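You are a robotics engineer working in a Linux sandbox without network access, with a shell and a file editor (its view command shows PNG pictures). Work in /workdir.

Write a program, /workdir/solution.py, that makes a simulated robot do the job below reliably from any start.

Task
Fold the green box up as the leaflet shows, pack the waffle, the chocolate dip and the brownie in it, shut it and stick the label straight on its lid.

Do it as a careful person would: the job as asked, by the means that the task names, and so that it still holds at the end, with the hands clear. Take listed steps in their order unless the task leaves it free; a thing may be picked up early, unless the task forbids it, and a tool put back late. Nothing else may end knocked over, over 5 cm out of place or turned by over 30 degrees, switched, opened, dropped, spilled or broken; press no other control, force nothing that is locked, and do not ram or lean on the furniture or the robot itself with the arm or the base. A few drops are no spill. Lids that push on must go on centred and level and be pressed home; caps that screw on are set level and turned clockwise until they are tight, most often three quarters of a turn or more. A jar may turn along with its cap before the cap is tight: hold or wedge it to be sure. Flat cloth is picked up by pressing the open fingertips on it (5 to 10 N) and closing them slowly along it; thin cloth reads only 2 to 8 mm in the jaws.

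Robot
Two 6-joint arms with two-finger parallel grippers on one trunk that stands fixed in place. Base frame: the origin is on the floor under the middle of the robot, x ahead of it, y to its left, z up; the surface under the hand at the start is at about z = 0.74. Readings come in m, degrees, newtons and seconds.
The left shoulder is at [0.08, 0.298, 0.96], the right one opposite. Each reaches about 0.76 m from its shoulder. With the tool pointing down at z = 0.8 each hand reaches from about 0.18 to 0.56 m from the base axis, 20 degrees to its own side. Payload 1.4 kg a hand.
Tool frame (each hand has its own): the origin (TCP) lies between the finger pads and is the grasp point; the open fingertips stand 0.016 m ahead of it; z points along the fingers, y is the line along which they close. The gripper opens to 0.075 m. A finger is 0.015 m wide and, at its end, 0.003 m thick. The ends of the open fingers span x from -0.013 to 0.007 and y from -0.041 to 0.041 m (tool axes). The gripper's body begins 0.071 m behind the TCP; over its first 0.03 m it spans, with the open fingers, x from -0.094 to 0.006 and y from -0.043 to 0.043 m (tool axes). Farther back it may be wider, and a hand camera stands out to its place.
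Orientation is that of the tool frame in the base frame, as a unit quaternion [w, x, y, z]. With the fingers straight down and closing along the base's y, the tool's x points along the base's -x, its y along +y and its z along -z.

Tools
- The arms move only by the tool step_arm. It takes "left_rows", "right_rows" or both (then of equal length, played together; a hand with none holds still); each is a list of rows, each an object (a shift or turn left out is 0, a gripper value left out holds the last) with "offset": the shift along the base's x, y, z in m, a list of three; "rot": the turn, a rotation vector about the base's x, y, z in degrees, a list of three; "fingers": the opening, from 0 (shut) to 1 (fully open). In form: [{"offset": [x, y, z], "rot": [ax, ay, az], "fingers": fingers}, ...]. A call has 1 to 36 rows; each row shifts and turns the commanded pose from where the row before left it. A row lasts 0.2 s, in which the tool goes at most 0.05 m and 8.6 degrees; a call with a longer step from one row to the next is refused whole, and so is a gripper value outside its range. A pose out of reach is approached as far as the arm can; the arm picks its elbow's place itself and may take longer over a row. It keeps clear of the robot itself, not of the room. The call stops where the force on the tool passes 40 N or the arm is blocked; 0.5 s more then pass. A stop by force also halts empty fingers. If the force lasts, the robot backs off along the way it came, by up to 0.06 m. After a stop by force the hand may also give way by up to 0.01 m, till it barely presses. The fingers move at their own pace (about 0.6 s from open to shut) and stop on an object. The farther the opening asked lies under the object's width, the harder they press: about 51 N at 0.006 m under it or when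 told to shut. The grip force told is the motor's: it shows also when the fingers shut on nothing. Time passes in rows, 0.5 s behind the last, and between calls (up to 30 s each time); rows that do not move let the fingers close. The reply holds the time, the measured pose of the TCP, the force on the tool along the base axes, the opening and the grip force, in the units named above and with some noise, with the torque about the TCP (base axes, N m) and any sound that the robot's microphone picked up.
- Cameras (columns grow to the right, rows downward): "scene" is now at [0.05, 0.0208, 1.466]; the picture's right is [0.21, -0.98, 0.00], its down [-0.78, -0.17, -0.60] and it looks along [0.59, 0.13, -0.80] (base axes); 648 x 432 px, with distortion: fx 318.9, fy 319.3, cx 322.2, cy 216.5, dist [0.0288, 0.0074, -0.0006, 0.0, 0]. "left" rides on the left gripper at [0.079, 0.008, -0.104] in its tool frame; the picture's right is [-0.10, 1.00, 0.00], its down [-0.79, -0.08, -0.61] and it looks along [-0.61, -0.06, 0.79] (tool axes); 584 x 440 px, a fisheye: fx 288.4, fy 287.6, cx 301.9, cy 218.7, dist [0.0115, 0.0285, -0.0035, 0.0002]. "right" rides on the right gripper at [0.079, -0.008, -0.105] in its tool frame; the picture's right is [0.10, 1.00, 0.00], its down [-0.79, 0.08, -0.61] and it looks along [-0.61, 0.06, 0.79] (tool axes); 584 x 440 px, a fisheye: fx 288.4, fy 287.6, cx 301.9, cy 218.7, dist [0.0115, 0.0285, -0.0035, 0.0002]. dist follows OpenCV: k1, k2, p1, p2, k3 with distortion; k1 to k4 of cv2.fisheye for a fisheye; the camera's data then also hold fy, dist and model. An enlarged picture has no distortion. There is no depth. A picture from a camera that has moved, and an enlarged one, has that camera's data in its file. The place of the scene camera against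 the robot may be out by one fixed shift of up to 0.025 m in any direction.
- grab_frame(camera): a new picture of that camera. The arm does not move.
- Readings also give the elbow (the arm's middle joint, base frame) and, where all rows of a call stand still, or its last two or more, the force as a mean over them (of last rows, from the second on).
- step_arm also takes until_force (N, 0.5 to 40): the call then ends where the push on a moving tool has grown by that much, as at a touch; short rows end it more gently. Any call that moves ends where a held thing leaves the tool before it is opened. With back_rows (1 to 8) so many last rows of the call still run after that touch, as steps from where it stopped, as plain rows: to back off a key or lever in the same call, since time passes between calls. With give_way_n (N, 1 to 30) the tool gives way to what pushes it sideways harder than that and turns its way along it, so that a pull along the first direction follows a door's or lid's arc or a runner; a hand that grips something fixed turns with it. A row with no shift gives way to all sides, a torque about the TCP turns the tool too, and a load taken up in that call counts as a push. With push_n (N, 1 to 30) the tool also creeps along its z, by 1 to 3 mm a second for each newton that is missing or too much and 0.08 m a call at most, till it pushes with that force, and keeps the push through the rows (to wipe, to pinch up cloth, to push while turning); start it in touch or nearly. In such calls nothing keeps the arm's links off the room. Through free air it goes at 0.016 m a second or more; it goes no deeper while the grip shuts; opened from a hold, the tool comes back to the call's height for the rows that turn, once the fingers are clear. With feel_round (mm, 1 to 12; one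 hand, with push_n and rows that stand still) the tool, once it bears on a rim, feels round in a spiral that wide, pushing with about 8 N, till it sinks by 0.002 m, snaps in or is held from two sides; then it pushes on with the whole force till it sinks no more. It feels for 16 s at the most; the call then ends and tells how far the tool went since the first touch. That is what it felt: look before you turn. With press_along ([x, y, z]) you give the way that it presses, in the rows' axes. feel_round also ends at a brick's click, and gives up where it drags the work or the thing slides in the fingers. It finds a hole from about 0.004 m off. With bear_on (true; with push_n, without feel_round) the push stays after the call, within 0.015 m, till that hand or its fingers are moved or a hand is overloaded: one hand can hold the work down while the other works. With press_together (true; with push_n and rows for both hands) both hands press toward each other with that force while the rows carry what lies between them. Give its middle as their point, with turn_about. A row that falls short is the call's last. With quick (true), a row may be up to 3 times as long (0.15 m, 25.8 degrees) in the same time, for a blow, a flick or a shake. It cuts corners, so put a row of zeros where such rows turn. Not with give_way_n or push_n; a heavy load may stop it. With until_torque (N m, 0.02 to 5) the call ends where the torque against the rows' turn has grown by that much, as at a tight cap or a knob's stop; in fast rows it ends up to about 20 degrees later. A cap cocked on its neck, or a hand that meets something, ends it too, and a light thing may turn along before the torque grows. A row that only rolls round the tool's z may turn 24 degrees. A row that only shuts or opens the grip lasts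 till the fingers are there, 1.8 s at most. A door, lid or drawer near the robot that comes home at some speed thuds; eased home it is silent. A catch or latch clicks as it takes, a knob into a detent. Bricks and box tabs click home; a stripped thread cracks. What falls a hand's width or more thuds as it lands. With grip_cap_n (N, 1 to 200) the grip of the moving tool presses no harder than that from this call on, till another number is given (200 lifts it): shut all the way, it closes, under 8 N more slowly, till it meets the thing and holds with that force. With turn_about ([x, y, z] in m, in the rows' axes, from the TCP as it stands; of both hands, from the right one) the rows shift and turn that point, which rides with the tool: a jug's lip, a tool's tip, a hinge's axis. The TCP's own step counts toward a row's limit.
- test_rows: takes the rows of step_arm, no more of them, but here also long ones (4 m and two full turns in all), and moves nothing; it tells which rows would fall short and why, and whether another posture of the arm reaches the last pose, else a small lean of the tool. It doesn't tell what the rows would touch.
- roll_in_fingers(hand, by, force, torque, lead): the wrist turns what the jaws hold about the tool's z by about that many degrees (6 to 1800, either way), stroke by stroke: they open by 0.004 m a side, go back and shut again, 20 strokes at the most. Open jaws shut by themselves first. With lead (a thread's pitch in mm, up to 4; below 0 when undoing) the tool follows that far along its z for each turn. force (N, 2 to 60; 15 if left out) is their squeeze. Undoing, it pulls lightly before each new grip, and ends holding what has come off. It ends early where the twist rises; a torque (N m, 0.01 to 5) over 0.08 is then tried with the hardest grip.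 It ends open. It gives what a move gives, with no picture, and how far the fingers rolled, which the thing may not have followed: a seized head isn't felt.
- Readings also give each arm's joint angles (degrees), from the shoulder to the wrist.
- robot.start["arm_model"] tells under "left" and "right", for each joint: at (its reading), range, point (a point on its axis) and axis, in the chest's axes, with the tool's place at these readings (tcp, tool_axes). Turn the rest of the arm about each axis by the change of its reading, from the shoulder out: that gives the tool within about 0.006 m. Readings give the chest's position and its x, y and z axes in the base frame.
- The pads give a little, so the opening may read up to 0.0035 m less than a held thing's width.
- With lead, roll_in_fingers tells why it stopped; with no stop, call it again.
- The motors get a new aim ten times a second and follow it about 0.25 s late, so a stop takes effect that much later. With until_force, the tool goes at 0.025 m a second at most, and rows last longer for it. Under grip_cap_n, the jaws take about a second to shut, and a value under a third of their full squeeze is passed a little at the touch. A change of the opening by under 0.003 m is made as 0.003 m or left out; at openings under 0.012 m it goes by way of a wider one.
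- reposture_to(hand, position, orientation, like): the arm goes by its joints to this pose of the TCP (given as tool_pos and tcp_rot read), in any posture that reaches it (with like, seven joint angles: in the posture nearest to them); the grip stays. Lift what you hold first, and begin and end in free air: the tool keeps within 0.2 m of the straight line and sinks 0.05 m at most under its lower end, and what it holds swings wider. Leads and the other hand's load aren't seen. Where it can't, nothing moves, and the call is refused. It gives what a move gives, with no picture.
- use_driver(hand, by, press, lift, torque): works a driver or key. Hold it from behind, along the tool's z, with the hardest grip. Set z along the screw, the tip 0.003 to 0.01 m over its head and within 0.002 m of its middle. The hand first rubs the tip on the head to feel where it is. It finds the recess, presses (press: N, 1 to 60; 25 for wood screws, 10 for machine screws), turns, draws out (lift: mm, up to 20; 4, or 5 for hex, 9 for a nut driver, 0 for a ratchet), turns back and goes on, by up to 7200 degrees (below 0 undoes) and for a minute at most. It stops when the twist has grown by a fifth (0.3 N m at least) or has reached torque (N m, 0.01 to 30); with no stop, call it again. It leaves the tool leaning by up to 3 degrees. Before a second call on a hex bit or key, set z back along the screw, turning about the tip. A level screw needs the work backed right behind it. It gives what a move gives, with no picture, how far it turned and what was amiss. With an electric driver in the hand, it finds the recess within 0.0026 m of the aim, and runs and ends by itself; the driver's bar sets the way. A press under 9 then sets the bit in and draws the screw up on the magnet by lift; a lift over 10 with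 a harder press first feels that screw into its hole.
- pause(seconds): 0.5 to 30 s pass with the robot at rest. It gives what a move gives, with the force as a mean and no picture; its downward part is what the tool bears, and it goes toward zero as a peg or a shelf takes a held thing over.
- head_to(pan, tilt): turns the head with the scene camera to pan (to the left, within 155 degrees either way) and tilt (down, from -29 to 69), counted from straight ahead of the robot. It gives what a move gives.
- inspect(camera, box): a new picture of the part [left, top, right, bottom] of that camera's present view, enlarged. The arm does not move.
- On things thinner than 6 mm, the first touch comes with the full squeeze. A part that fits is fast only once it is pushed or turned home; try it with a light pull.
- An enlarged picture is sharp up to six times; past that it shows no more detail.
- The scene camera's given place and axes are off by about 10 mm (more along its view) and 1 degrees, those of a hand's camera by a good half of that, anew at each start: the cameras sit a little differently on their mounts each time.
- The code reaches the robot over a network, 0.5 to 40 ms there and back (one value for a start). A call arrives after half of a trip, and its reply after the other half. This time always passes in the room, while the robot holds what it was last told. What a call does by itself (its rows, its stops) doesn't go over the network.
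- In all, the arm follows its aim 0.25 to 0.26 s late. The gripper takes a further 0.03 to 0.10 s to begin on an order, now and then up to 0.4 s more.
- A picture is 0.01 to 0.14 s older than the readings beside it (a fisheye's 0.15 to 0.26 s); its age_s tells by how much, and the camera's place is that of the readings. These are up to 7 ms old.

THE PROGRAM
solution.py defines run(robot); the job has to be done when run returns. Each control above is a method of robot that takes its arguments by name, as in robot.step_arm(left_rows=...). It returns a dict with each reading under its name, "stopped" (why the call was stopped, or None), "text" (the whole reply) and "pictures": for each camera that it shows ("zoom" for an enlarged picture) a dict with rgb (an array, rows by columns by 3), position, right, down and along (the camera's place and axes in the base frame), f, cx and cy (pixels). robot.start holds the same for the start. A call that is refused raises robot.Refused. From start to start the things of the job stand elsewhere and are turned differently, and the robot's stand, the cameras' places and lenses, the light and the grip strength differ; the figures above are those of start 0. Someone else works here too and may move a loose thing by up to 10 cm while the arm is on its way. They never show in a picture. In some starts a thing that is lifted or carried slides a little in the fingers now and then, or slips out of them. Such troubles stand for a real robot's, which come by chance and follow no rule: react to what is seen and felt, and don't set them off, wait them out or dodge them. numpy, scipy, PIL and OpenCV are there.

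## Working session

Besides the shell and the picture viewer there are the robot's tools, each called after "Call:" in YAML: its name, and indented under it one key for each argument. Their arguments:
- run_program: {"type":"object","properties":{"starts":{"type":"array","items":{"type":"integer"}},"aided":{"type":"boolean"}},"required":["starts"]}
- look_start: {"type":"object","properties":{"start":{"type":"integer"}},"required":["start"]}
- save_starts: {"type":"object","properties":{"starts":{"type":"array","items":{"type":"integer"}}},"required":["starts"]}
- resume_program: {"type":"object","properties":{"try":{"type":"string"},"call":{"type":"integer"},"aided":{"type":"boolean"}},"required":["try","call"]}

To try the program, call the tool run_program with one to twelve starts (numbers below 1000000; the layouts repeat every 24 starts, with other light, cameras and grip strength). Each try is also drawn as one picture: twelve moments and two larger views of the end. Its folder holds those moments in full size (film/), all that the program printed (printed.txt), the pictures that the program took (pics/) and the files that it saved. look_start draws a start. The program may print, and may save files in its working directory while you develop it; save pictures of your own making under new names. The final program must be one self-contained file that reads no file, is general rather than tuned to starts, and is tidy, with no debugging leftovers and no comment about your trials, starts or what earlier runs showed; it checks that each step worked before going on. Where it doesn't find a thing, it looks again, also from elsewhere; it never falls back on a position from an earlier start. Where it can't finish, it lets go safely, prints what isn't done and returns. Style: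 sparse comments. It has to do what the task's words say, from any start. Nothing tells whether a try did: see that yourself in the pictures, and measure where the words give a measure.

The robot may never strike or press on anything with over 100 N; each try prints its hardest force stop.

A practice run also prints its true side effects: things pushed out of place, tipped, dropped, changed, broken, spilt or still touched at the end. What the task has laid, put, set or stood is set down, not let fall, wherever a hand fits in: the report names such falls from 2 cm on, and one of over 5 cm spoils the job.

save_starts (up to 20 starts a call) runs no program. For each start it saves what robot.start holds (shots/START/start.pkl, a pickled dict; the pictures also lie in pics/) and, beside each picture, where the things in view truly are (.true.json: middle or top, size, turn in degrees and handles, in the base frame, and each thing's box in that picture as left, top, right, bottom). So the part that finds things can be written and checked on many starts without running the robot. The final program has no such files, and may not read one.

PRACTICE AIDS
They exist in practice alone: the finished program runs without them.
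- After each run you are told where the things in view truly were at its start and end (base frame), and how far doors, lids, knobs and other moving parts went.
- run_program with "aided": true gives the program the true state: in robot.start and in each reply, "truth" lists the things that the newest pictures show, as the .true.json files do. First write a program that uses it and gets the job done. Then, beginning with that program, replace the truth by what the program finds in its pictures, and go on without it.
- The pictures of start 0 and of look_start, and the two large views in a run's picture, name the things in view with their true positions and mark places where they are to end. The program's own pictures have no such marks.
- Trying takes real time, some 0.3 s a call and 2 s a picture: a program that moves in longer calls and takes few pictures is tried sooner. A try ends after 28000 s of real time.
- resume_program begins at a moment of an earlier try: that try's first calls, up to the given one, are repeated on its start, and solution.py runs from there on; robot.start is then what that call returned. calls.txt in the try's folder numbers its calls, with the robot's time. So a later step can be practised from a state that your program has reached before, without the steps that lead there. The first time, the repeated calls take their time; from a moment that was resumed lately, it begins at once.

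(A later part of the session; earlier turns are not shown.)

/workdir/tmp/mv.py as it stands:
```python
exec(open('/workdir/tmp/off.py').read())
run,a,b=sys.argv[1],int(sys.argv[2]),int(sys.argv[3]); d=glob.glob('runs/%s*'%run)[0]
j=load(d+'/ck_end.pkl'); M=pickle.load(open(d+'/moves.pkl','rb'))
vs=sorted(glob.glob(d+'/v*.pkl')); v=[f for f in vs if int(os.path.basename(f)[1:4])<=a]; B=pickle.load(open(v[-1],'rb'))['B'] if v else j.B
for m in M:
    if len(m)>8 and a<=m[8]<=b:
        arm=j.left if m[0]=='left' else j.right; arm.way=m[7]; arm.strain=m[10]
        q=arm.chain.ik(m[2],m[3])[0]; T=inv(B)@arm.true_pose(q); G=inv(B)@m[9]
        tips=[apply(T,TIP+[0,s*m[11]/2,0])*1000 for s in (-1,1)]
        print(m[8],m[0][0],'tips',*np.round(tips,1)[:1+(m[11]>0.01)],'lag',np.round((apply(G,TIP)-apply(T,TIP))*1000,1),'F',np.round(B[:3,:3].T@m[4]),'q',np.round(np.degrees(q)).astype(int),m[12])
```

Call:
run_program:
  starts: [0,15,4,13]
  aided: true

```text
start 0: the program ran to its end; ended at 497 s after 336 calls; force stops 0; side effects: waffle box is still touched; picture: runs/069_start0/film.png
truly, at the start (base frame, m): green box middle [0.432, 0.085, 0.741], turned -76.0 degrees; waffle middle [0.457, 0.403, 0.749], turned 129.0 degrees; green box inside top [0.435, 0.086, 0.743], turned -76.0 degrees; chocolate dip middle [0.32, 0.573, 0.748], turned -28.0 degrees; brownie middle [0.336, 0.398, 0.748], turned 170.0 degrees; label middle [0.402, -0.283, 0.815], turned -84.0 degrees; label feeder middle [0.439, -0.279, 0.777], turned -84.0 degrees; green box left inner wall middle [0.379, 0.29, 0.741], turned to 0.0 degrees (shut 90.0, open 0.0); green box left front ear middle [0.309, 0.185, 0.741], turned to -0.0 degrees (shut 90.0, open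 0.0); green box left wall top middle [0.388, 0.255, 0.741], turned to 0.0 degrees (shut 90.0, open 0.0); green box left outer wall middle [0.397, 0.219, 0.741], turned to 0.0 degrees (shut 90.0, open 0.0); green box left back ear middle [0.491, 0.233, 0.741], turned to 0.0 degrees (shut 90.0, open 0.0); green box front wall middle [0.339, 0.062, 0.741], turned to 0.0 degrees (shut 90.0, open 0.0); green box right inner wall middle [0.485, -0.119, 0.741], turned to 0.0 degrees (shut 90.0, open 0.0); green box back wall middle [0.524, 0.109, 0.741], turned to -0.0 degrees (shut 90.0, open 0.0); green box right front ear middle [0.372, -0.062, 0.741], turned to -0.0 degrees (shut 90.0, open 0.0)
truly, at the end (base frame, m): green box middle [0.429, 0.078, 0.741], turned -88.0 degrees; waffle middle [0.467, 0.427, 0.749], turned 129.0 degrees; green box inside top [0.433, 0.078, 0.743], turned -88.0 degrees; brownie middle [0.336, 0.398, 0.748], turned 170.0 degrees; green box front wall middle [0.362, 0.076, 0.775], turned to 81.4 degrees (shut 90.0, open 0.0); green box left front ear middle [0.386, 0.176, 0.778], turned to 91.7 degrees (shut 90.0, open 0.0); green box back wall middle [0.524, 0.082, 0.741], turned to -0.0 degrees (shut 90.0, open 0.0); green box left outer wall middle [0.424, 0.211, 0.759], turned to 30.2 degrees (shut 90.0, open 0.0); green box left back ear middle [0.519, 0.18, 0.769], turned to 93.2 degrees (shut 90.0, open 0.0); green box right back ear middle [0.527, -0.046, 0.742], turned to 0.0 degrees (shut 90.0, open 0.0); green box left wall top middle [0.423, 0.243, 0.778], turned to 19.4 degrees (shut 90.0, open 0.0); green box right outer wall middle [0.433, -0.059, 0.742], turned to 0.0 degrees (shut 90.0, open 0.0); green box right lid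 wing middle [0.623, -0.033, 0.742], turned to 0.7 degrees (shut 90.0, open 0.0); green box right wall top middle [0.435, -0.096, 0.742], turned to -0.0 degrees (shut 90.0, open 0.0); green box left inner wall middle [0.422, 0.266, 0.807], turned to 1.3 degrees (shut 90.0, open 0.0); green box right front ear middle [0.35, -0.046, 0.771], turned to -36.8 degrees (shut 90.0, open 0.0)
truly, parts that move: green box left inner wall turns from 90 (shut) to 0 (open) degrees: 0 at the start, -1 to 11.5 on the way, 1.3 at the end; green box left front ear turns from 90 (shut) to 0 (open) degrees: -0 at the start, -78.6 to 172 on the way, 91.7 at the end; green box left wall top turns from 90 (shut) to 0 (open) degrees: 0 at the start, -1 to 40.6 on the way, 19.4 at the end; green box left outer wall turns from 90 (shut) to 0 (open) degrees: 0 at the start, -0.3 to 69.4 on the way, 30.2 at the end; green box left back ear turns from 90 (shut) to 0 (open) degrees: 0 at the start, 0 to 172 on the way, 93.2 at the end; green box front wall turns from 90 (shut) to 0 (open) degrees: 0 at the start, 0 to 161.7 on the way, 81.4 at the end; green box right inner wall turns from 90 (shut) to 0 (open) degrees: 0 at the start, 0 to 0 on the way, -0 at the end; green box back wall turns from 90 (shut) to 0 (open) degrees: -0 at the start, -0 to -0 on the way, -0 at the end

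start 15: the program ran to its end; ended at 413 s after 259 calls; force stops 0; side effects: waffle box is still touched; picture: runs/069_start15/film.png
truly, at the start (base frame, m): green box middle [0.461, -0.039, 0.741], turned -118.0 degrees; waffle middle [0.745, 0.226, 0.749], turned 78.0 degrees; green box inside top [0.465, -0.041, 0.743], turned -118.0 degrees; chocolate dip middle [0.415, 0.287, 0.748], turned -85.0 degrees; brownie middle [0.294, 0.381, 0.748], turned 167.0 degrees; label middle [0.388, -0.398, 0.815], turned -96.0 degrees; green box left front ear middle [0.438, 0.118, 0.741], turned to -0.0 degrees (shut 90.0, open 0.0); label feeder middle [0.425, -0.402, 0.777], turned -96.0 degrees; green box front wall middle [0.377, 0.006, 0.741], turned to 0.0 degrees (shut 90.0, open 0.0); green box left wall top middle [0.543, 0.116, 0.741], turned to 0.0 degrees (shut 90.0, open 0.0); green box left outer wall middle [0.526, 0.083, 0.741], turned to 0.0 degrees (shut 90.0, open 0.0); green box left inner wall middle [0.56, 0.148, 0.741], turned to 0.0 degrees (shut 90.0, open 0.0); green box right inner wall middle [0.363, -0.226, 0.741], turned to 0.0 degrees (shut 90.0, open 0.0); green box right wall top middle [0.38, -0.193, 0.741], turned to 0.0 degrees (shut 90.0, open 0.0); green box right front ear middle [0.319, -0.107, 0.741], turned to -0.0 degrees (shut 90.0, open 0.0); green box left back ear middle [0.604, 0.03, 0.741], turned to 0.0 degrees (shut 90.0, open 0.0)
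truly, at the end (base frame, m): green box middle [0.427, 0.045, 0.741], turned -91.0 degrees; waffle middle [0.745, 0.226, 0.749], turned 78.0 degrees; green box inside top [0.431, 0.045, 0.743], turned -91.0 degrees; chocolate dip middle [0.429, 0.369, 0.748], turned -86.0 degrees; brownie middle [0.294, 0.381, 0.748], turned 167.0 degrees; label middle [0.388, -0.398, 0.815], turned -96.0 degrees; green box front wall middle [0.352, 0.046, 0.772], turned to 65.1 degrees (shut 90.0, open 0.0); green box back wall middle [0.523, 0.043, 0.741], turned to -0.0 degrees (shut 90.0, open 0.0); green box left front ear middle [0.379, 0.144, 0.783], turned to 92.2 degrees (shut 90.0, open 0.0); green box left outer wall middle [0.429, 0.177, 0.76], turned to 31.8 degrees (shut 90.0, open 0.0); green box left back ear middle [0.523, 0.141, 0.769], turned to 93.7 degrees (shut 90.0, open 0.0); green box right front ear middle [0.376, -0.054, 0.783], turned to 89.9 degrees (shut 90.0, open 0.0); green box left wall top middle [0.43, 0.208, 0.78], turned to 16.4 degrees (shut 90.0, open 0.0); green box right back ear middle [0.52, -0.055, 0.769], turned to 93.4 degrees (shut 90.0, open 0.0); green box right wall top middle [0.425, -0.13, 0.743], turned to -1.0 degrees (shut 90.0, open 0.0); green box right outer wall middle [0.425, -0.093, 0.742], turned to 1.0 degrees (shut 90.0, open 0.0)
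truly, parts that move: green box left front ear turns from 90 (shut) to 0 (open) degrees: -0 at the start, -78.5 to 172 on the way, 92.2 at the end; green box front wall turns from 90 (shut) to 0 (open) degrees: 0 at the start, 0 to 161.7 on the way, 65.1 at the end; green box left wall top turns from 90 (shut) to 0 (open) degrees: 0 at the start, -0.8 to 34.6 on the way, 16.4 at the end; green box left outer wall turns from 90 (shut) to 0 (open) degrees: 0 at the start, -0.1 to 72.1 on the way, 31.8 at the end; green box left inner wall turns from 90 (shut) to 0 (open) degrees: 0 at the start, -0.9 to 10.8 on the way, 1.3 at the end; green box right inner wall turns from 90 (shut) to 0 (open) degrees: 0 at the start, -1 to 10.1 on the way, -1 at the end; green box right wall top turns from 90 (shut) to 0 (open) degrees: 0 at the start, -1 to 10.6 on the way, -1 at the end; green box right front ear turns from 90 (shut) to 0 (open) degrees: -0 at the start, -78.5 to 172 on the way, 89.9 at the end

start 4: the program ran to its end; ended at 427 s after 270 calls; force stops 0; side effects: waffle box is still touched; picture: runs/069_start4/film.png
truly, at the start (base frame, m): green box middle [0.465, -0.068, 0.741], turned -49.0 degrees; waffle middle [0.615, 0.276, 0.749], turned -153.0 degrees; green box inside top [0.468, -0.066, 0.743], turned -49.0 degrees; chocolate dip middle [0.406, 0.312, 0.748], turned 69.0 degrees; brownie middle [0.42, 0.2, 0.748], turned 177.0 degrees; label middle [0.491, -0.455, 0.815], turned -99.0 degrees; green box left inner wall middle [0.327, 0.092, 0.741], turned to 0.0 degrees (shut 90.0, open 0.0); green box left wall top middle [0.351, 0.064, 0.741], turned to 0.0 degrees (shut 90.0, open 0.0); label feeder middle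 [0.528, -0.461, 0.777], turned -99.0 degrees; green box left outer wall middle [0.375, 0.036, 0.741], turned to 0.0 degrees (shut 90.0, open 0.0); green box left front ear middle [0.31, -0.033, 0.741], turned to -0.0 degrees (shut 90.0, open 0.0); green box left back ear middle [0.453, 0.09, 0.741], turned to 0.0 degrees (shut 90.0, open 0.0); green box left lid wing middle [0.532, 0.145, 0.741], turned to 0.0 degrees (shut 90.0, open 0.0); green box front wall middle [0.393, -0.13, 0.741], turned to 0.0 degrees (shut 90.0, open 0.0); green box back wall middle [0.537, -0.006, 0.741], turned to -0.0 degrees (shut 90.0, open 0.0); green box right front ear middle [0.477, -0.226, 0.741], turned to -0.0 degrees (shut 90.0, open 0.0)
truly, at the end (base frame, m): green box middle [0.418, 0.052, 0.741], turned -90.0 degrees; waffle middle [0.615, 0.276, 0.749], turned -153.0 degrees; green box inside top [0.422, 0.052, 0.743], turned -90.0 degrees; chocolate dip middle [0.4, 0.371, 0.748], turned 69.0 degrees; brownie middle [0.5, 0.372, 0.748], turned 176.0 degrees; label middle [0.491, -0.455, 0.815], turned -99.0 degrees; green box front wall middle [0.343, 0.052, 0.773], turned to 68.0 degrees (shut 90.0, open 0.0); green box back wall middle [0.513, 0.051, 0.741], turned to 0.0 degrees (shut 90.0, open 0.0); green box left front ear middle [0.37, 0.151, 0.782], turned to 91.7 degrees (shut 90.0, open 0.0); green box left outer wall middle [0.418, 0.184, 0.76], turned to 32.2 degrees (shut 90.0, open 0.0); green box left back ear middle [0.512, 0.15, 0.769], turned to 92.9 degrees (shut 90.0, open 0.0); green box left wall top middle [0.418, 0.215, 0.78], turned to 16.9 degrees (shut 90.0, open 0.0); green box right front ear middle [0.369, -0.048, 0.782], turned to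 90.0 degrees (shut 90.0, open 0.0); green box right back ear middle [0.512, -0.046, 0.769], turned to 94.3 degrees (shut 90.0, open 0.0); green box left inner wall middle [0.418, 0.238, 0.809], turned to 1.3 degrees (shut 90.0, open 0.0); green box right wall top middle [0.417, -0.123, 0.742], turned to 0.2 degrees (shut 90.0, open 0.0)
truly, parts that move: green box left inner wall turns from 90 (shut) to 0 (open) degrees: 0 at the start, 0 to 11.6 on the way, 1.3 at the end; green box left wall top turns from 90 (shut) to 0 (open) degrees: 0 at the start, 0 to 35.2 on the way, 16.9 at the end; green box left outer wall turns from 90 (shut) to 0 (open) degrees: 0 at the start, -0.2 to 72.2 on the way, 32.2 at the end; green box left front ear turns from 90 (shut) to 0 (open) degrees: -0 at the start, -78.9 to 172 on the way, 91.7 at the end; green box left back ear turns from 90 (shut) to 0 (open) degrees: 0 at the start, 0 to 172 on the way, 92.9 at the end; green box left lid wing turns from 90 (shut) to 0 (open) degrees: 0 at the start, 0 to 0 on the way, 0 at the end; green box front wall turns from 90 (shut) to 0 (open) degrees: 0 at the start, 0 to 162 on the way, 68 at the end; green box back wall turns from 90 (shut) to 0 (open) degrees: -0 at the start, -0 to -0 on the way, 0 at the end

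start 13: the program ran to its end; ended at 707 s after 484 calls; force stops 0; side effects: waffle box right front ear is still touched; waffle box right back ear is still touched; waffle box left side is still touched; waffle box left inner is still touched; picture: runs/069_start13/film.png
truly, at the start (base frame, m): green box middle [0.551, 0.025, 0.741], turned 59.0 degrees; waffle middle [0.537, 0.402, 0.749], turned -91.0 degrees; green box inside top [0.547, 0.027, 0.743], turned 59.0 degrees; chocolate dip middle [0.41, 0.321, 0.748], turned 25.0 degrees; label middle [0.44, -0.296, 0.815], turned -92.0 degrees; green box tuck flap middle [0.311, 0.169, 0.741], turned to -0.0 degrees (shut 90.0, open 0.0); green box lid middle [0.388, 0.123, 0.741], turned to -0.0 degrees (shut 90.0, open 0.0); green box right lid wing middle [0.449, 0.223, 0.741], turned to 0.0 degrees (shut 90.0, open 0.0); green box left lid wing middle [0.327, 0.022, 0.741], turned to 0.0 degrees (shut 90.0, open 0.0); green box left back ear middle [0.404, -0.036, 0.741], turned to 0.0 degrees (shut 90.0, open 0.0); green box back wall middle [0.469, 0.074, 0.741], turned to -0.0 degrees (shut 90.0, open 0.0); green box right back ear middle [0.536, 0.183, 0.741], turned to 0.0 degrees (shut 90.0, open 0.0); green box left inner wall middle [0.441, -0.156, 0.741], turned to 0.0 degrees (shut 90.0, open 0.0); green box left wall top middle [0.46, -0.125, 0.741], turned to 0.0 degrees (shut 90.0, open 0.0); green box left outer wall middle [0.479, -0.093, 0.741], turned to 0.0 degrees (shut 90.0, open 0.0); green box right outer wall middle [0.622, 0.142, 0.741], turned to 0.0 degrees (shut 90.0, open 0.0)
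truly, at the end (base frame, m): green box middle [0.432, 0.061, 0.741], turned -90.0 degrees; waffle middle [0.537, 0.402, 0.749], turned -91.0 degrees; green box inside top [0.436, 0.061, 0.743], turned -90.0 degrees; chocolate dip middle [0.426, 0.383, 0.748], turned 26.0 degrees; brownie middle [0.736, 0.359, 0.748], turned -4.0 degrees; green box left outer wall middle [0.431, 0.164, 0.776], turned to 90.3 degrees (shut 90.0, open 0.0); green box left inner wall middle [0.431, 0.158, 0.779], turned to 118.9 degrees (shut 90.0, open 0.0); green box left front ear middle [0.395, 0.161, 0.776], turned to 89.9 degrees (shut 90.0, open 0.0); green box right back ear middle [0.47, -0.039, 0.778], turned to 89.1 degrees (shut 90.0, open 0.0); green box right outer wall middle [0.432, -0.069, 0.762], turned to 36.9 degrees (shut 90.0, open 0.0); green box right front ear middle [0.395, -0.038, 0.776], turned to 90.5 degrees (shut 90.0, open 0.0); green box left wall top middle [0.431, 0.161, 0.811], turned to 60.8 degrees (shut 90.0, open 0.0); green box right wall top middle [0.432, -0.099, 0.785], turned to 12.1 degrees (shut 90.0, open 0.0); green box right inner wall middle [0.432, -0.122, 0.813], turned to 1.3 degrees (shut 90.0, open 0.0); green box right lid wing middle [0.511, -0.056, 0.869], turned to 0.7 degrees (shut 90.0, open 0.0); green box front wall middle [0.367, 0.061, 0.775], turned to 85.3 degrees (shut 90.0, open 0.0)
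truly, parts that move: green box tuck flap turns from 90 (shut) to 0 (open) degrees: -0 at the start, -0 to -0 on the way, 0 at the end; green box lid turns from 90 (shut) to 0 (open) degrees: -0 at the start, -0 to -0 on the way, 0 at the end; green box right lid wing turns from 90 (shut) to 0 (open) degrees: 0 at the start, 0 to 0.8 on the way, 0.7 at the end; green box left lid wing turns from 90 (shut) to 0 (open) degrees: 0 at the start, 0 to 0.1 on the way, 0.1 at the end; green box left back ear turns from 90 (shut) to 0 (open) degrees: 0 at the start, 0 to 172 on the way, 89.9 at the end; green box back wall turns from 90 (shut) to 0 (open) degrees: -0 at the start, -0 to 81.1 on the way, 81.1 at the end; green box right back ear turns from 90 (shut) to 0 (open) degrees: 0 at the start, 0 to 172 on the way, 89.1 at the end; green box left inner wall turns from 90 (shut) to 0 (open) degrees: 0 at the start, 0 to 120.4 on the way, 118.9 at the end
```

```bash
cd /workdir; for d in runs/069*; do echo $d; grep -E "==|TROUBLE|STOPPED|TEXT|Error" $d/log.txt | cut -c1-200; done
```

```text
runs/069_start0
[0] == calibrate
[41] == survey
[42] == choose_place
[42] == arrange
[195] == fold_left
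[289] == fold_right
[335] TROUBLE the box's bearR panel stays at 0 degrees ['                     ~~~~~~~~~~~~~~~^^', '    self.until(self.crease_back_ear, R, "bearR", 83)', '  File "solution.py", line 1513, in until']
runs/069_start13
[0] == calibrate
[41] == survey
[42] == choose_place
[42] == arrange
[296] == fold_left
[400] == fold_right
[455] == lock_sides
[483] TROUBLE the left side is not locked ['Traceback (most recent call last):', "    note('==',name); getattr(j,name)(); ckpt(j,name)", '  File "solution.py", line 1550, in lock_sides']
runs/069_start15
[0] == calibrate
[41] == survey
[42] == choose_place
[42] == arrange
[114] == fold_left
[201] == fold_right
[258] TROUBLE the box's outerR panel stays at 1 degrees ['                     ~~~~~~~~~~~~~~~^^', '    self.until(self.lift_side, R, "outerR", 25)', '  File "solution.py", line 1513, in until']
runs/069_start4
[0] == calibrate
[41] == survey
[42] == choose_place
[42] == arrange
[124] == fold_left
[211] == fold_right
[269] TROUBLE the box's outerR panel stays at 1 degrees ['                     ~~~~~~~~~~~~~~~^^', '    self.until(self.lift_side, R, "outerR", 25)', '  File "solution.py", line 1513, in until']
```

```bash
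cd /workdir; ls -la --time-style=full-iso runs/069_*/ck_calibrate.pkl runs/069_*/ck_end.pkl | awk '{print $7,$9}'; sed -n 7,200p runs/069_start0/log.txt | cut -c1-150 | grep -vE "CKPT" | head -70
```

```text
18:43:59.461327188 runs/069_start0/ck_calibrate.pkl
18:54:41.962456870 runs/069_start0/ck_end.pkl
18:44:00.213323586 runs/069_start13/ck_calibrate.pkl
19:01:01.879837368 runs/069_start13/ck_end.pkl
18:43:58.473511141 runs/069_start15/ck_calibrate.pkl
18:52:44.062223261 runs/069_start15/ck_end.pkl
18:43:59.357273964 runs/069_start4/ck_calibrate.pkl
18:53:03.783797378 runs/069_start4/ck_end.pkl
[42] == choose_place
[42] == arrange
[55] gripped waffle w[457, 404, 749],129,t0 c[320, 573, 748],-28,t0 b[336, 398, 748],170,t0 l[402, -283, 815],-84,t0 l tip [-303.1  107.1    1.1] err 
[68] set down w[467, 427, 749],129,t0 c[320, 573, 748],-28,t0 b[336, 398, 748],170,t0 l[402, -283, 815],-84,t0 l tip [-321.8  121.     2.8] err [0.8 1
[72] survey w[467, 427, 749],129,t0 c[320, 573, 748],-28,t0 b[336, 398, 748],170,t0 l[402, -283, 815],-84,t0
[82] look box [0.413, 0.072, 0.742] -80 tilt 0 | 
[92] look box [0.396, 0.059, 0.742] -73 tilt 0 | 
[105] look box [0.398, 0.062, 0.741] -69 tilt 0 | 
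[117] look box [0.389, 0.062, 0.741] -70 tilt 0 | 
[128] look box [0.393, 0.062, 0.742] -68 tilt 0 | 
[138] look box [0.394, 0.065, 0.741] -70 tilt 0 | 
[148] look box [0.393, 0.063, 0.742] -69 tilt 0 | 
[159] look box [0.392, 0.064, 0.741] -72 tilt 0 | 
[168] look box [0.415, 0.076, 0.742] -81 tilt 0 | 
[177] look box [0.409, 0.072, 0.742] -84 tilt 0 | 
[186] look box [0.41, 0.069, 0.742] -78 tilt 0 | 
[195] look box [0.425, 0.081, 0.742] -88 tilt 0 | 
[195] == fold_left
[200] look box [0.425, 0.081, 0.741] -88 tilt 0 | 
[211] flat box [0.425, 0.081, 0.741] -89 tilt 0 | beL=172 l tip [-21.9  86.2   8.6] err [-0.9  2.2  0.3] F [-1. -4.  9.] w75
[213] look bearL box [0.425, 0.081, 0.741] -89 tilt 0 | beL=93
[224] look fearL box [0.425, 0.08, 0.741] -88 tilt 0 | feL=12
[235] look front box [0.425, 0.08, 0.741] -88 tilt 0 | F=24 feL=29
[238] look fearL box [0.425, 0.08, 0.741] -88 tilt 0 | F=17 feL=10
[249] flat box [0.426, 0.08, 0.741] -89 tilt 0 | F=152 feL=-44 beL=93 tL=1 feR=-43 beR=1 l tip [-35.5 -12.1  24.2] err [ 4.5 -4.1  7.9] F [ 0. -8. 21.
[250] flat box [0.426, 0.08, 0.741] -89 tilt 0 | F=162 feL=-79 beL=93 tL=1 feR=-79 beR=1 l tip [-35.8  -9.1  15.9] err [ 4.2 -1.1 -0.5] F [ 2. -5. 25.
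[253] look front box [0.426, 0.08, 0.741] -89 tilt 0 | F=84 feL=-38 beL=93 feR=-38 beR=1
[260] flat box [0.426, 0.08, 0.741] -88 tilt 0 | F=81 feL=172 beL=93 tL=1 feR=-37 beR=1 l tip [-68.8 -54.9   9.9] err [-3.8  2.7 -1.1] F [-1.  6.  0.]
[262] look fearL box [0.426, 0.08, 0.741] -88 tilt 0 | F=81 feL=92 beL=93 tL=1 feR=-37 beR=1
[272] up box [0.426, 0.08, 0.741] -88 tilt 0 | F=81 feL=92 beL=93 oL=1 feR=-37 beR=1 l tip [-49.6   2.5 125.5] err [-0.5  2.5  0.1] F [-1. -4. -1.] w7
[274] look outerL box [0.426, 0.08, 0.741] -88 tilt 0 | F=81 feL=92 beL=93 tL=-1 iL=-1 feR=-37 beR=1
[284] up box [0.426, 0.08, 0.741] -88 tilt 0 | F=81 feL=92 oL=69 tL=41 iL=11 feR=-37 beR=1 l tip [-54.2  -0.  127. ] err [-5.1 -0.   1.7] F [-2. -4. -
[286] look outerL box [0.426, 0.08, 0.741] -88 tilt 0 | F=81 feL=92 beL=93 tL=20 iL=1 feR=-37 beR=1
[289] == fold_right
[297] look box [0.428, 0.078, 0.741] -88 tilt 0 | F=81 feL=92 beL=93 oL=30 tL=20 iL=1 feR=-37 beR=1
[308] flat box [0.429, 0.078, 0.741] -88 tilt 0 | F=81 feL=92 beL=93 oL=30 tL=20 wR=1 r tip [24.  81.8  6. ] err [ 3.1 -2.2 -2.3] F [-0.  2.  6.] w74
[310] look bearR box [0.429, 0.078, 0.741] -88 tilt 0 | F=81 feL=92 beL=93 oL=30 tL=20 wR=1
[320] flat box [0.429, 0.078, 0.741] -88 tilt 0 | F=81 feL=92 beL=93 oL=30 tL=20 wR=1 r tip [24.1 81.7  5.9] err [ 3.1 -2.3 -2.3] F [-1.  1.  7.] w74
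[322] look bearR box [0.429, 0.078, 0.741] -88 tilt 0 | F=81 feL=92 beL=93 oL=30 tL=20 wR=1
[333] flat box [0.429, 0.078, 0.741] -88 tilt 0 | F=81 feL=92 beL=93 oL=30 tL=20 wR=1 r tip [24.5 82.   5.7] err [ 3.6 -2.  -2.5] F [-3.  4. 10.] w74
[335] look bearR box [0.429, 0.078, 0.741] -88 tilt 0 | F=81 feL=92 beL=93 oL=30 tL=19 wR=1
[335] TROUBLE the box's bearR panel stays at 0 degrees ['                     ~~~~~~~~~~~~~~~^^', '    self.until(self.crease_back_ear, R, "bearR", 83
[336] end box [0.429, 0.078, 0.741] -88 tilt 0 | F=81 feL=92 beL=93 oL=30 tL=19 wR=1 
```

```bash
cd /workdir && tail -22 runs/069_start4/log.txt | cut -c1-170; python3 tmp/mv.py 069_start4 238 250
```

```text
[187] flat box [0.416, 0.052, 0.741] -90 tilt 0 | F=82 feL=172 beL=93 tL=1 feR=-38 beR=1 l tip [-68.4 -54.4  11. ] err [-3.4  3.2  0. ] F [-1.  6.  0.] w0
[189] look fearL box [0.416, 0.052, 0.741] -90 tilt 0 | F=82 feL=92 beL=93 tL=1 feR=-38 beR=1
[198] up box [0.416, 0.052, 0.741] -90 tilt 0 | F=82 feL=92 beL=93 oL=1 feR=-38 beR=1 l tip [-51.9  -1.1 124.5] err [-2.8 -1.1 -0.9] F [-2. -5. -0.] w75
[200] look outerL box [0.416, 0.052, 0.741] -90 tilt 0 | F=82 feL=92 beL=93 iL=1 feR=-38 beR=1
[206] up box [0.416, 0.052, 0.741] -90 tilt 0 | F=82 feL=92 oL=72 tL=35 iL=11 feR=-38 beR=1 l tip [-56.    0.2 126.9] err [-6.9  0.2  1.5] F [-2. -4. -1.] w75
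[208] look outerL box [0.416, 0.052, 0.741] -90 tilt 0 | F=82 feL=92 beL=93 tL=17 iL=1 feR=-38 beR=1
[211] CKPT fold_left call 211
[211] == fold_right
[219] look box [0.417, 0.052, 0.741] -90 tilt 0 | F=82 feL=92 beL=93 oL=32 tL=17 iL=1 feR=-38 beR=1
[227] flat box [0.417, 0.052, 0.741] -90 tilt 0 | F=82 feL=92 beL=93 oL=32 tL=17 beR=172 wR=1 r tip [23.  86.3  9.1] err [2.1 2.3 0.8] F [-3.  3. 13.] w75
[229] look bearR box [0.417, 0.052, 0.741] -90 tilt 0 | F=82 feL=92 beL=93 oL=32 tL=17 iL=1 beR=94 wR=1
[237] flat box [0.417, 0.052, 0.741] -90 tilt 0 | F=61 feL=92 beL=93 oL=32 tL=17 feR=172 beR=94 r tip [ 68.7 -60.7  12.1] err [ 3.7 -3.1  1.1] F [-0.  4. -0.] w0
[239] look fearR box [0.417, 0.052, 0.741] -90 tilt 0 | F=68 feL=92 beL=93 oL=32 tL=17 feR=90 beR=94
[246] up box [0.417, 0.052, 0.741] -90 tilt 0 | F=68 feL=92 beL=93 oL=32 tL=17 iL=1 feR=90 beR=94 oR=1 r tip [ 50.5   0.3 126.8] err [1.4 0.3 1.4] F [-2.  3.  0.] w75
[248] look outerR box [0.417, 0.052, 0.741] -90 tilt 0 | F=68 feL=92 beL=93 oL=32 tL=17 iL=1 feR=90 beR=94 oR=1
[255] up box [0.418, 0.052, 0.741] -90 tilt 0 | F=68 feL=92 beL=93 oL=32 tL=17 iL=1 feR=90 beR=94 oR=1 r tip [ 52.1  -1.6 128.2] err [ 3.  -1.6  2.8] F [-1.  1.  0.] w75
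[257] look outerR box [0.418, 0.052, 0.741] -90 tilt 0 | F=68 feL=92 beL=93 oL=32 tL=17 iL=1 feR=90 beR=94 tR=-1
[267] up box [0.418, 0.052, 0.741] -90 tilt 0 | F=68 feL=92 beL=93 oL=32 tL=17 iL=1 feR=90 beR=94 oR=1 r tip [ 49.4   0.1 128.8] err [0.3 0.1 3.4] F [-2.  3.  2.] w75
[269] look outerR box [0.418, 0.052, 0.741] -90 tilt 0 | F=68 feL=92 beL=93 oL=32 tL=17 iL=1 feR=90 beR=94
[269] TROUBLE the box's outerR panel stays at 1 degrees ['                     ~~~~~~~~~~~~~~~^^', '    self.until(self.lift_side, R, "outerR", 25)', '  File "solution.py
[270] end box [0.418, 0.052, 0.741] -90 tilt 0 | F=68 feL=92 beL=93 oL=32 tL=17 iL=1 feR=90 beR=94 
[270] CKPT end call 270
238 r tips [110.3 -26.9 105.2] lag [-0.3 -0.9 -1.9] F [-1.  3.  0.] q [ 25  26 103  39  79  72] feR=90 F=68
240 r tips [253.6  -0.3   5.6] [178.9  -0.4   7.1] lag [-1.2  0.3 -1.7] F [-0. -0.  2.] q [18 48 88 46 87 17] 
241 r tips [253.4   0.8   3.5] [178.6   0.6   4.8] lag [-1.  -0.7  0.5] F [0. 0. 2.] q [18 48 88 45 88 17] 
242 l tips [-25.7  14.2   1.7] lag [ 2.4  1.3 -1.7] F [-0. -2. 25.] q [ 28  35 122  -9  92  30] 
242 r tips [252.8   1.3  -2.6] [178.    1.1  -1.6] lag [-4.4 -1.2 -0.2] F [ 3. -3.  5.] q [18 49 88 45 88 17] 
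243 l tips [-24.   16.8   4.4] lag [ 0.7 -1.3 -4.4] F [-5. -4. 23.] q [ 29  35 121 -10  92  30] 
243 r tips [242.8   1.8  -3.5] [167.8   1.3  -1.5] lag [-2.3 -1.5  0.1] F [ 9. -5.  3.] q [19 49 87 45 87 18] 
244 l tips [-24.   16.7   4.5] lag [ 0.7 -1.2 -4.5] F [-5. -3. 22.] q [ 29  35 121  -9  92  30] iR=10 tR=10 oR=7
244 r tips [235.4   1.9  35.9] [160.3   1.5  37.8] lag [ 0.5 -1.7 -0.3] F [ 5.  0. -2.] q [20 45 84 51 87 19] iR=10 tR=10 oR=7
245 l tips [-23.4  16.    4.3] lag [ 0.1 -0.6 -4.3] F [-4. -2. 23.] q [ 28  35 121  -9  92  30] tR=-0 oR=1 iR=0
245 r tips [206.3   2.   64.1] [132.2   1.2  74.1] lag [14.9 -1.6 -0.3] F [ 1.  0. -2.] q [21 42 81 55 81 20] tR=-0 oR=1 iR=0
246 l tips [-26.   14.6   1.8] lag [ 2.7  0.8 -1.8] F [-2. -3. 24.] q [ 28  35 122  -9  92  30] 
246 r tips [ 87.6   0.8 122.3] [ 13.4  -0.2 131.3] lag [-1.4 -0.3 -1.4] F [-2.  3.  0.] q [35 50 54 70 85 34] 
247 r tips [223.8   2.8 145.7] [149.2   2.3 151.5] lag [ 1.5 -2.6 -0.3] F [ 0. -1. -2.] q [20 38 70 72 84 19] 
249 r tips [252.1  -1.1   6.4] [177.3  -1.3   7.9] lag [ 0.3  0.7 -2.5] F [-0.  0.  2.] q [18 47 88 46 87 17] 
250 r tips [252.   -0.9   3.3] [177.2  -1.1   5. ] lag [0.4 0.5 0.5] F [-1. -1.  1.] q [18 48 88 45 87 17] 
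```

```bash
cd /workdir && python3 tmp/mv.py 069_start0 298 307 | grep " r "; python3 tmp/mv.py 069_start4 220 226| grep " r "; python3 tmp/mv.py 069_start0 73 91
```

```text
298 r tips [166.2  83.2   7. ] [92.4 81.2 15.9] lag [-0.2  1.8 -2.9] F [-1. -1.  1.] q [26 65 52 50 88 23] 
299 r tips [167.2  81.6  -0.2] [93.4 79.7  8.4] lag [-1.2  3.4  4.5] F [ 2. -4. -0.] q [26 66 52 50 88 23] 
300 r tips [166.3  84.    2.8] [92.6 82.2 11.4] lag [-0.4  0.9  1.5] F [ 3. -6.  1.] q [26 66 51 51 88 23] 
301 r tips [166.1  86.9   7.1] [92.3 85.  15.9] lag [-0.1 -2.  -2.9] F [-0.  1. -0.] q [26 66 49 51 88 23] 
302 r tips [168.7  82.7   0.3] [94.9 81.   8.7] lag [-2.7  2.2  4.1] F [-3.  5. -1.] q [26 66 51 50 88 23] 
303 r tips [168.1  81.5  -3.3] [94.2 79.8  4.4] lag [-6.1  3.3  1. ] F [-2.  5.  4.] q [27 64 56 46 89 23] 
304 r tips [154.6  80.7  -3. ] [80.2 78.6  6.5] lag [-0.3  4.4 -0.2] F [ 9. -6.  2.] q [28 65 54 46 88 24] 
305 r tips [104.6  80.3  17.1] [32.9 74.7 35.6] lag [46.5  6.5 -7.8] F [-1.  2. -1.] q [31 64 51 45 82 26] 
306 r tips [119.1  81.9  22.9] [46.3 77.5 37. ] lag [25.8  4.3 -0.1] F [ 0. -1. -2.] q [31 61 55 44 87 26] 
307 r tips [58.5 87.4 10.5] [-15.2  83.5  19.5] lag [-0.7 -1.5 -6.8] F [ 2. -2.  1.] q [ 39  63  56  33 100  33] 
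220 r tips [165.1  85.4   8.1] [90.9 84.1 17.7] lag [ 1.1 -0.7 -4.4] F [1. 0. 1.] q [22 64 53 55 84 21] 
221 r tips [166.8  85.4   3.1] [92.6 83.9 12.1] lag [-0.6 -0.6  1. ] F [-0.  1.  1.] q [22 65 53 55 84 21] 
222 r tips [167.5  83.6  -4.2] [93.1 82.6  3.8] lag [-5.2  0.9  1.8] F [ 3. -6.  3.] q [23 66 52 56 85 22] 
223 r tips [154.6  82.5  -3.9] [80.1 81.3  5.2] lag [-0.3  2.1  0.9] F [ 9. -7.  4.] q [24 67 50 56 84 23] 
224 r tips [153.2  81.5   7.3] [78.7 80.3 16.6] lag [-0.7  3.1  6.7] F [ 4.  7. -0.] q [24 64 54 54 84 23] beR=12
225 r tips [151.3  83.2  16. ] [76.7 81.8 24.6] lag [-5.5  1.5  9.6] F [ 4.  1. -1.] q [25 64 52 56 85 23] beR=21
226 r tips [59.3 87.7  8.7] [-14.9  84.5  17.6] lag [-1.3 -2.1 -4.9] F [0. 0. 1.] q [35 64 54 43 94 32] beR=167
73 l tips [-89.1  52.4  22. ] lag [1.1 3.4 2.7] F [1. 0. 0.] q [ 8 44 91 35 73 10] 
73 r tips [88.7 26.6 21.6] lag [-0.   7.1  3.9] F [-0.  0.  1.] q [30 63 55 49 78 31] 
74 l tips [-88.9  53.7   1.5] lag [-0.4  2.8 -1.5] F [ 0. -0.  3.] q [ 8 47 92 32 73 10] 
74 r tips [87.3 32.6  1.9] lag [ 2.   0.9 -1.9] F [-0. -1.  1.] q [30 65 55 45 78 31] 
75 l tips [-88.   54.7   1.7] lag [-1.3  1.8 -1.7] F [-1. -3.  2.] q [ 8 47 92 32 73 10] 
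76 l tips [-88.5  55.1   0.1] lag [-0.8  1.4 -0.1] F [-0.  2. 13.] q [ 8 47 92 31 73 10] 
76 r tips [87.2 32.4 -0.8] lag [2.1 1.1 0.8] F [0. 1. 9.] q [30 66 56 44 79 31] 
77 l tips [-80.8  58.9   0.4] lag [10.1 13.3 -0.4] F [-4. -4. 10.] q [ 9 51 84 38 73 11] 
77 r tips [93.9 11.   0.1] lag [ 2.3 -6.3 -0.1] F [-2.  6.  6.] q [30 58 71 35 79 31] 
78 l tips [-62.8  88.9   2.5] lag [ -7.8 -16.6  -2.5] F [-2. -3.  1.] q [ 9 51 83 31 73 11] 
78 r tips [96.1  3.3  0.1] lag [ 0.1  1.3 -0.1] F [-1.  5.  7.] q [30 58 71 37 79 31] 
79 l tips [-56.9  99.8   0.9] lag [-13.8 -27.6  -0.9] F [1. 2. 6.] q [10 52 83 28 73 11] 
79 r tips [96.5  0.8 -0.2] lag [-0.3  3.8  0.2] F [-1.  2. 10.] q [30 58 71 38 79 30] 
80 l tips [-59.3  89.7   0.8] lag [-11.3 -17.4  -0.8] F [ 3.  7. 12.] q [10 52 84 31 72 11] 
80 r tips [99.5 -2.4  0.1] lag [-3.3  7.  -0.1] F [-1. -0.  6.] q [30 58 71 39 79 30] 
81 l tips [-53.8  96.3  64.9] lag [-5.5 -6.7 -4. ] F [1. 1. 0.] q [ 9 45 79 39 71 11] 
81 r tips [98.4  3.8 64.1] lag [ 1.1 -6.2 -4. ] F [-0.  0. -1.] q [30 51 67 47 79 31] 
83 l tips [-82.1  33.   23.6] lag [4.4 4.8 0.9] F [-1. -0.  0.] q [10 42 96 33 73 12] 
83 r tips [101.3   4.3  19.2] lag [-1.   4.9  5.2] F [-1.  1.  1.] q [29 56 69 41 78 30] 
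84 l tips [-80.8  36.7   1.3] lag [ 2.7  1.2 -1.3] F [-1. -0.  2.] q [10 45 96 29 73 12] 
84 r tips [100.3   7.7   2.1] lag [-0.7  1.1 -2.1] F [0. 0. 1.] q [29 58 70 38 78 31] 
85 l tips [-79.8  38.8   1.4] lag [ 1.7 -0.9 -1.4] F [-2. -3.  2.] q [10 45 96 29 73 12] 
86 l tips [-80.   38.8   0.5] lag [ 1.9 -0.9 -0.5] F [-1.  2. 14.] q [10 45 96 29 73 12] 
86 r tips [100.4   7.5  -0.5] lag [-0.8  1.3  0.5] F [-1.  2. 10.] q [29 58 70 38 79 30] 
87 l tips [-80.4  46.6   0.2] lag [ 8.7 22.8 -0.2] F [-3. -7. 10.] q [ 9 51 85 39 73 10] 
87 r tips [97.6  6.8 -0.2] lag [-0.3  0.7  0.2] F [1. 3. 7.] q [29 58 70 38 78 31] 
88 l tips [-71.6  98.6   2.7] lag [ -0.2 -29.2  -2.7] F [-1. -2. -1.] q [ 9 50 84 29 76 10] 
88 r tips [96.4  6.6  0.1] lag [ 0.9  0.8 -0.1] F [2. 2. 5.] q [29 58 70 38 78 31] 
89 l tips [-65.8 116.5   1.5] lag [ -5.9 -47.1  -1.5] F [-1.  5.  7.] q [ 9 51 84 25 76 11] 
89 r tips [95.9  6.2 -0. ] lag [1.4 1.3 0. ] F [2. 1. 8.] q [29 58 70 38 78 31] 
90 l tips [-71.5  72.5   0.3] lag [-0.2 -3.1 -0.3] F [-3.  7. 13.] q [ 9 51 85 35 72 11] 
90 r tips [99.5  0.9 -0.3] lag [-2.2  6.6  0.3] F [ 3.  1. 11.] q [29 58 70 39 79 31] 
91 l tips [-68.3  78.9  65. ] lag [-3.2 -6.4 -4.6] F [ 0.  0. -0.] q [ 9 44 81 43 73 11] 
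91 r tips [100.    7.3  63.7] lag [-0.5 -6.4 -4. ] F [-1. -1. -1.] q [29 52 67 47 78 31] 
```

```bash
cd /workdir && sed -n 7,200p runs/069_start13/log.txt | grep -vE "CKPT" | cut -c1-190 | awk 'NR<24{print substr($0,1,100); next} {print}' | grep -v "flat box"; python3 tmp/mv.py 069_start13 456 483 | cut -c1-170
```

```text
[42] == choose_place
[42] == arrange
[49] gripped chocolate dip w[537, 402, 749],-91,t0 c[411, 317, 748],26,t0 b[736, 359, 748],-4,t0 l[4
[59] set down w[537, 402, 749],-91,t0 c[426, 383, 750],26,t1 b[736, 359, 748],-4,t0 l[440, -296, 815
[63] survey w[537, 402, 749],-91,t0 c[426, 383, 748],26,t0 b[736, 359, 748],-4,t0 l[440, -296, 815],
[75] look box [0.524, 0.012, 0.742] 44 tilt 0 | 
[86] look box [0.497, 0.011, 0.742] 38 tilt 0 | 
[97] look box [0.472, 0.013, 0.742] 32 tilt 0 | 
[109] look box [0.454, 0.014, 0.742] 22 tilt 0 | 
[122] look box [0.442, 0.015, 0.742] 14 tilt 0 | 
[138] look box [0.422, 0.018, 0.742] 10 tilt 0 | 
[150] look box [0.392, 0.014, 0.742] 2 tilt 0 | oL=-1
[164] look box [0.376, 0.02, 0.742] -9 tilt 0 | 
[176] look box [0.368, 0.022, 0.742] -19 tilt 0 | 
[191] look box [0.38, 0.024, 0.742] -30 tilt 0 | 
[204] look box [0.381, 0.037, 0.742] -43 tilt 0 | 
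[219] look box [0.401, 0.045, 0.742] -58 tilt 0 | 
[230] look box [0.404, 0.048, 0.742] -67 tilt 0 | 
[240] look box [0.4, 0.045, 0.742] -69 tilt 0 | 
[250] look box [0.414, 0.052, 0.742] -75 tilt 0 | 
[260] look box [0.412, 0.049, 0.741] -77 tilt 0 | 
[269] look box [0.414, 0.05, 0.742] -77 tilt 0 | 
[278] look box [0.422, 0.057, 0.741] -82 tilt 0 | 
[287] look box [0.422, 0.057, 0.741] -82 tilt 0 | 
[296] look box [0.431, 0.062, 0.742] -88 tilt 0 | 
[296] == fold_left
[304] look box [0.431, 0.062, 0.741] -88 tilt 0 | 
[317] look bearL box [0.431, 0.062, 0.741] -88 tilt 0 | beL=9
[327] look bearL box [0.431, 0.062, 0.741] -88 tilt 0 | beL=8
[340] look bearL box [0.431, 0.062, 0.741] -89 tilt 0 | beL=91
[351] look fearL box [0.431, 0.062, 0.741] -88 tilt 0 | feL=15
[360] look front box [0.431, 0.062, 0.741] -89 tilt 0 | F=24 feL=29
[363] look fearL box [0.431, 0.062, 0.741] -89 tilt 0 | F=17 feL=10
[377] look front box [0.432, 0.062, 0.741] -89 tilt 0 | F=84 feL=-38 beL=91 feR=-38 beR=1
[385] look fearL box [0.432, 0.062, 0.741] -89 tilt 0 | F=77 feL=91 beL=91 tL=1 feR=-38 beR=1
[395] up box [0.432, 0.062, 0.741] -89 tilt 0 | F=77 feL=91 oL=76 tL=29 iL=9 feR=-38 beR=1 l tip [-56.4   3.8 127.2] err [-7.3  3.8  1.9] F [-4. -3. -0.] w75
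[397] look outerL box [0.432, 0.062, 0.741] -89 tilt 0 | F=77 feL=91 oL=34 tL=15 iL=1 feR=-38 beR=1
[400] == fold_right
[406] look box [0.432, 0.062, 0.741] -89 tilt 0 | F=78 feL=91 beL=91 oL=34 tL=15 iL=1 beR=1
[419] look bearR box [0.432, 0.062, 0.741] -89 tilt 0 | F=78 feL=90 beL=91 oL=34 tL=15 beR=94 wR=1
[430] look fearR box [0.432, 0.062, 0.741] -89 tilt 0 | F=66 feL=90 beL=91 oL=34 tL=15 feR=90 beR=94
[437] up box [0.432, 0.062, 0.741] -89 tilt 0 | F=66 feL=90 beL=91 oL=34 tL=15 iL=1 feR=90 beR=94 oR=1 r tip [ 50.   -2.2 119.1] err [ 0.9 -2.2 -6.3] F [-4.  5.  0.] w75
[439] look outerR box [0.432, 0.062, 0.741] -89 tilt 0 | F=66 feL=90 beL=91 oL=34 tL=15 feR=90 beR=94 oR=1 tR=-1
[449] up box [0.432, 0.062, 0.741] -89 tilt 0 | F=66 feL=90 beL=91 oL=34 tL=15 feR=90 oR=82 tR=23 iR=8 r tip [ 54.6  -2.4 121.7] err [ 5.5 -2.4 -3.7] F [-3.  4.  2.] w75
[451] look outerR box [0.432, 0.062, 0.741] -89 tilt 0 | F=66 feL=90 beL=91 oL=34 tL=15 feR=90 beR=94 tR=12 iR=1
[453] righted box [0.432, 0.062, 0.741] -89 tilt 0 | F=92 feL=90 beL=91 oL=34 tL=15 feR=90 oR=37 tR=12 iR=1 r tip [ 60.4 -68.3  50.8] err [-4.6 -0.3  5.8] F [ 3. -7.  3.] w0
[455] look front box [0.432, 0.062, 0.741] -89 tilt 0 | F=85 feL=90 beL=91 oL=34 tL=15 feR=90 beR=94 oR=37 tR=12
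[455] == lock_sides
[466] look back box [0.431, 0.062, 0.741] -90 tilt 0 | F=85 B=81 feL=90 beL=91 feR=91 beR=89 oR=37 tR=12 iR=1 wR=1
[473] shut box [0.432, 0.061, 0.742] -90 tilt 0 | feL=90 beL=90 oL=90 tL=60 iL=120 feR=91 beR=90 oR=37 tR=12 iR=1 l tip [-104.    -2.4   17.7] err [-10.6   2.6  -1.5] F [-8. -4.  7.] w16
[477] down 0 box [0.432, 0.061, 0.741] -90 tilt 0 | feL=90 beL=90 oL=90 tL=60 iL=120 feR=91 beR=89 oR=37 tR=12 iR=1 l tip [-102.    -5.    12.7] err [-2.  -0.  -9.3] F [2. 2. 9.] w10
[479] down 0 box [0.432, 0.061, 0.741] -90 tilt 0 | feL=90 beL=90 oL=90 tL=60 iL=119 feR=91 beR=89 oR=37 tR=12 iR=1 l tip [-102.1   -7.     7.7] err [ -2.1  -2.  -14.3] F [ 2.  4. 17.] w9
[481] down 0 box [0.432, 0.061, 0.741] -90 tilt 0 | feL=90 beL=90 oL=90 tL=61 iL=119 feR=90 beR=89 oR=37 tR=12 iR=1 l tip [-102.1   -7.1    5.6] err [ -2.1  -2.1 -16.4] F [ 3.  5. 21.] w9
[483] TROUBLE the left side is not locked ['Traceback (most recent call last):', "    note('==',name); getattr(j,name)(); ckpt(j,name)", '  File "solution.py", line 1550, in lock_sides']
[484] end box [0.432, 0.061, 0.741] -90 tilt 0 | feL=90 beL=90 oL=90 tL=61 iL=119 feR=90 beR=89 oR=37 tR=12 iR=1 
456 r tips [116.4 105.8  39.3] [ 86.4 105.8  39.3] lag [-0.6  0.1 -0.3] F [-0.  0.  1.] q [30 62 52 47 99 27] 
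457 r tips [101.1 105.2  37.8] lag [0.9 0.8 1.2] F [-2.  2.  4.] q [30 62 53 47 99 27] beR=89
458 l tips [-23.6  20.8  -0.4] lag [ 0.6 -4.2  0.4] F [ 1. -9. 26.] q [ 26  36 121 -13  89  32] B=14
458 r tips [99.3 89.6 47.2] lag [2.8 2.5 0.4] F [-1.  9. -4.] q [30 62 50 54 97 27] B=14
459 l tips [-23.   21.9   2.3] lag [-0.  -5.3 -2.3] F [ 0. -9. 24.] q [ 26  36 121 -13  89  32] B=29
459 r tips [99.6 69.8 52.5] lag [2.5 8.  0.6] F [-2. 11. -1.] q [ 32  51  69  41 100  28] B=29
460 l tips [-23.1  21.9   2.2] lag [ 0.1 -5.3 -2.2] F [-0. -7. 24.] q [ 26  36 121 -13  89  32] B=45
460 r tips [99.2 52.1 52.7] lag [ 2.8 10.4  2. ] F [-1.  9.  1.] q [ 34  44  83  30 103  29] B=45
461 l tips [-25.5  18.8  -1.9] lag [ 2.5 -2.2  1.9] F [ 0. -5. 26.] q [ 26  36 121 -13  89  32] B=58
461 r tips [99.9 37.6 49. ] lag [2.2 9.9 3.1] F [-1.  8.  4.] q [ 37  39  96  17 108  30] B=58
462 l tips [-26.1  18.6  -3.2] lag [ 3.1 -2.   3.2] F [-0. -2. 25.] q [ 26  36 122 -14  89  32] B=69
462 r tips [100.3  26.4  43.1] lag [1.8 7.3 2.6] F [-1.  5.  6.] q [ 39  36 107   5 113  30] B=69
463 l tips [-25.4  18.8  -3. ] lag [ 2.4 -2.2  3. ] F [ 1. -0. 26.] q [ 26  36 122 -14  89  32] B=80
463 r tips [100.   17.9  35.9] lag [ 2.   4.3 -0.1] F [-1.  3.  7.] q [ 42  35 116  -9 117  29] B=80
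464 l tips [-22.2  19.9   3. ] lag [-0.8 -3.3 -3. ] F [-0. -1. -0.] q [ 26  35 121 -14  89  33] B=81
464 r tips [102.4  16.4  34.9] lag [-2.4  1.5  1. ] F [-1. -3. 22.] q [ 42  35 116  -8 117  29] B=81
465 l tips [-50.7 -37.9 103.2] lag [-1.5 -8.9 -5.6] F [-0.  2.  0.] q [ 26   6 133   1  89  33] 
467 l tips [-237.7   -3.1   54.9] [-281.3   -2.7   29.4] lag [3.  2.1 1.2] F [-1. -1.  2.] q [-20  32 114  21  53  -8] 
468 l tips [-110.1   -4.6  110.9] [-153.5   -3.6   85.1] lag [2.  0.7 1.5] F [-2.  3. -1.] q [  1  18 120  16  60  15] iL=3 tL=19
469 l tips [-74.5  -8.9  96.1] [-117.7   -7.9   70. ] lag [0.7 4.4 2.8] F [-2.  0.  4.] q [  7  20 121  10  62  21] tL=37 iL=11 oL=90 feL=92
470 l tips [-65.1  -8.9  65.2] [-109.    -8.6   39.8] lag [4.2 4.5 5. ] F [-0. -0.  4.] q [  9  25 123   4  64  23] tL=65 iL=33 feL=91 beL=92
471 l tips [-66.6  -3.7  10.9] [-115.8   -2.6   19.7] lag [-2.4 -0.9  3.9] F [-1. -2.  1.] q [ 28  34 112  16 107  24] iL=85 oL=89 beL=89
472 l tips [-96.3  -1.3  15.7] [-112.4   -1.7   19.2] lag [10.7 -2.6  1.7] F [-7. -4.  8.] q [ 27  34 111  17 110  25] oL=90 iL=120 tL=60 beL=90
473 l tips [-96.1  -1.1  15.9] [-112.2   -1.4   19.4] lag [10.5 -2.8  1.5] F [-8. -4.  7.] q [ 27  34 111  18 110  25] 
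474 l tips [-96.   -1.2  15.9] [-112.2   -1.5   19.4] lag [10.5 -2.8  1.6] F [-5. -2.  4.] q [ 27  34 111  17 110  25] 
475 l tips [-97.8  -2.7  18. ] lag [ 2.3 -1.4  4. ] F [ 3.  2. -3.] q [ 21  29 119   7  96  21] tL=59
476 l tips [-98.   -2.7  18. ] lag [ 2.4 -1.4  4. ] F [ 3.  2. -3.] q [ 21  29 119   7  96  21] 
477 l tips [-97.3  -4.1  12.7] lag [ 2.  -0.   9.3] F [2. 2. 9.] q [ 21  30 120   7  96  21] tL=60
478 l tips [-97.7  -4.4  11.8] lag [ 2.   0.3 10.2] F [ 3.  2. 10.] q [ 21  30 120   7  96  21] 
479 l tips [-97.7  -6.    7.7] lag [ 2.1  1.9 14.3] F [ 2.  4. 17.] q [ 21  31 120   6  96  21] 
480 l tips [-98.2  -6.4   6.8] lag [ 2.5  2.3 15.2] F [ 4.  3. 18.] q [ 21  31 120   6  96  21] 
481 l tips [-97.9  -6.1   5.6] lag [ 2.1  2.1 16.4] F [ 3.  5. 21.] q [ 22  31 120   6  96  21] 
482 l tips [-97.5  -4.2   6.7] lag [-0.4 -1.9 -1.1] F [ 2. -1. 12.] q [ 21  31 119   7  96  21] 
483 l tips [-97.5  -4.1   6.8] lag [-0.5 -2.  -1.2] F [ 3. -1. 12.] q [ 21  31 119   7  96  21] 
```

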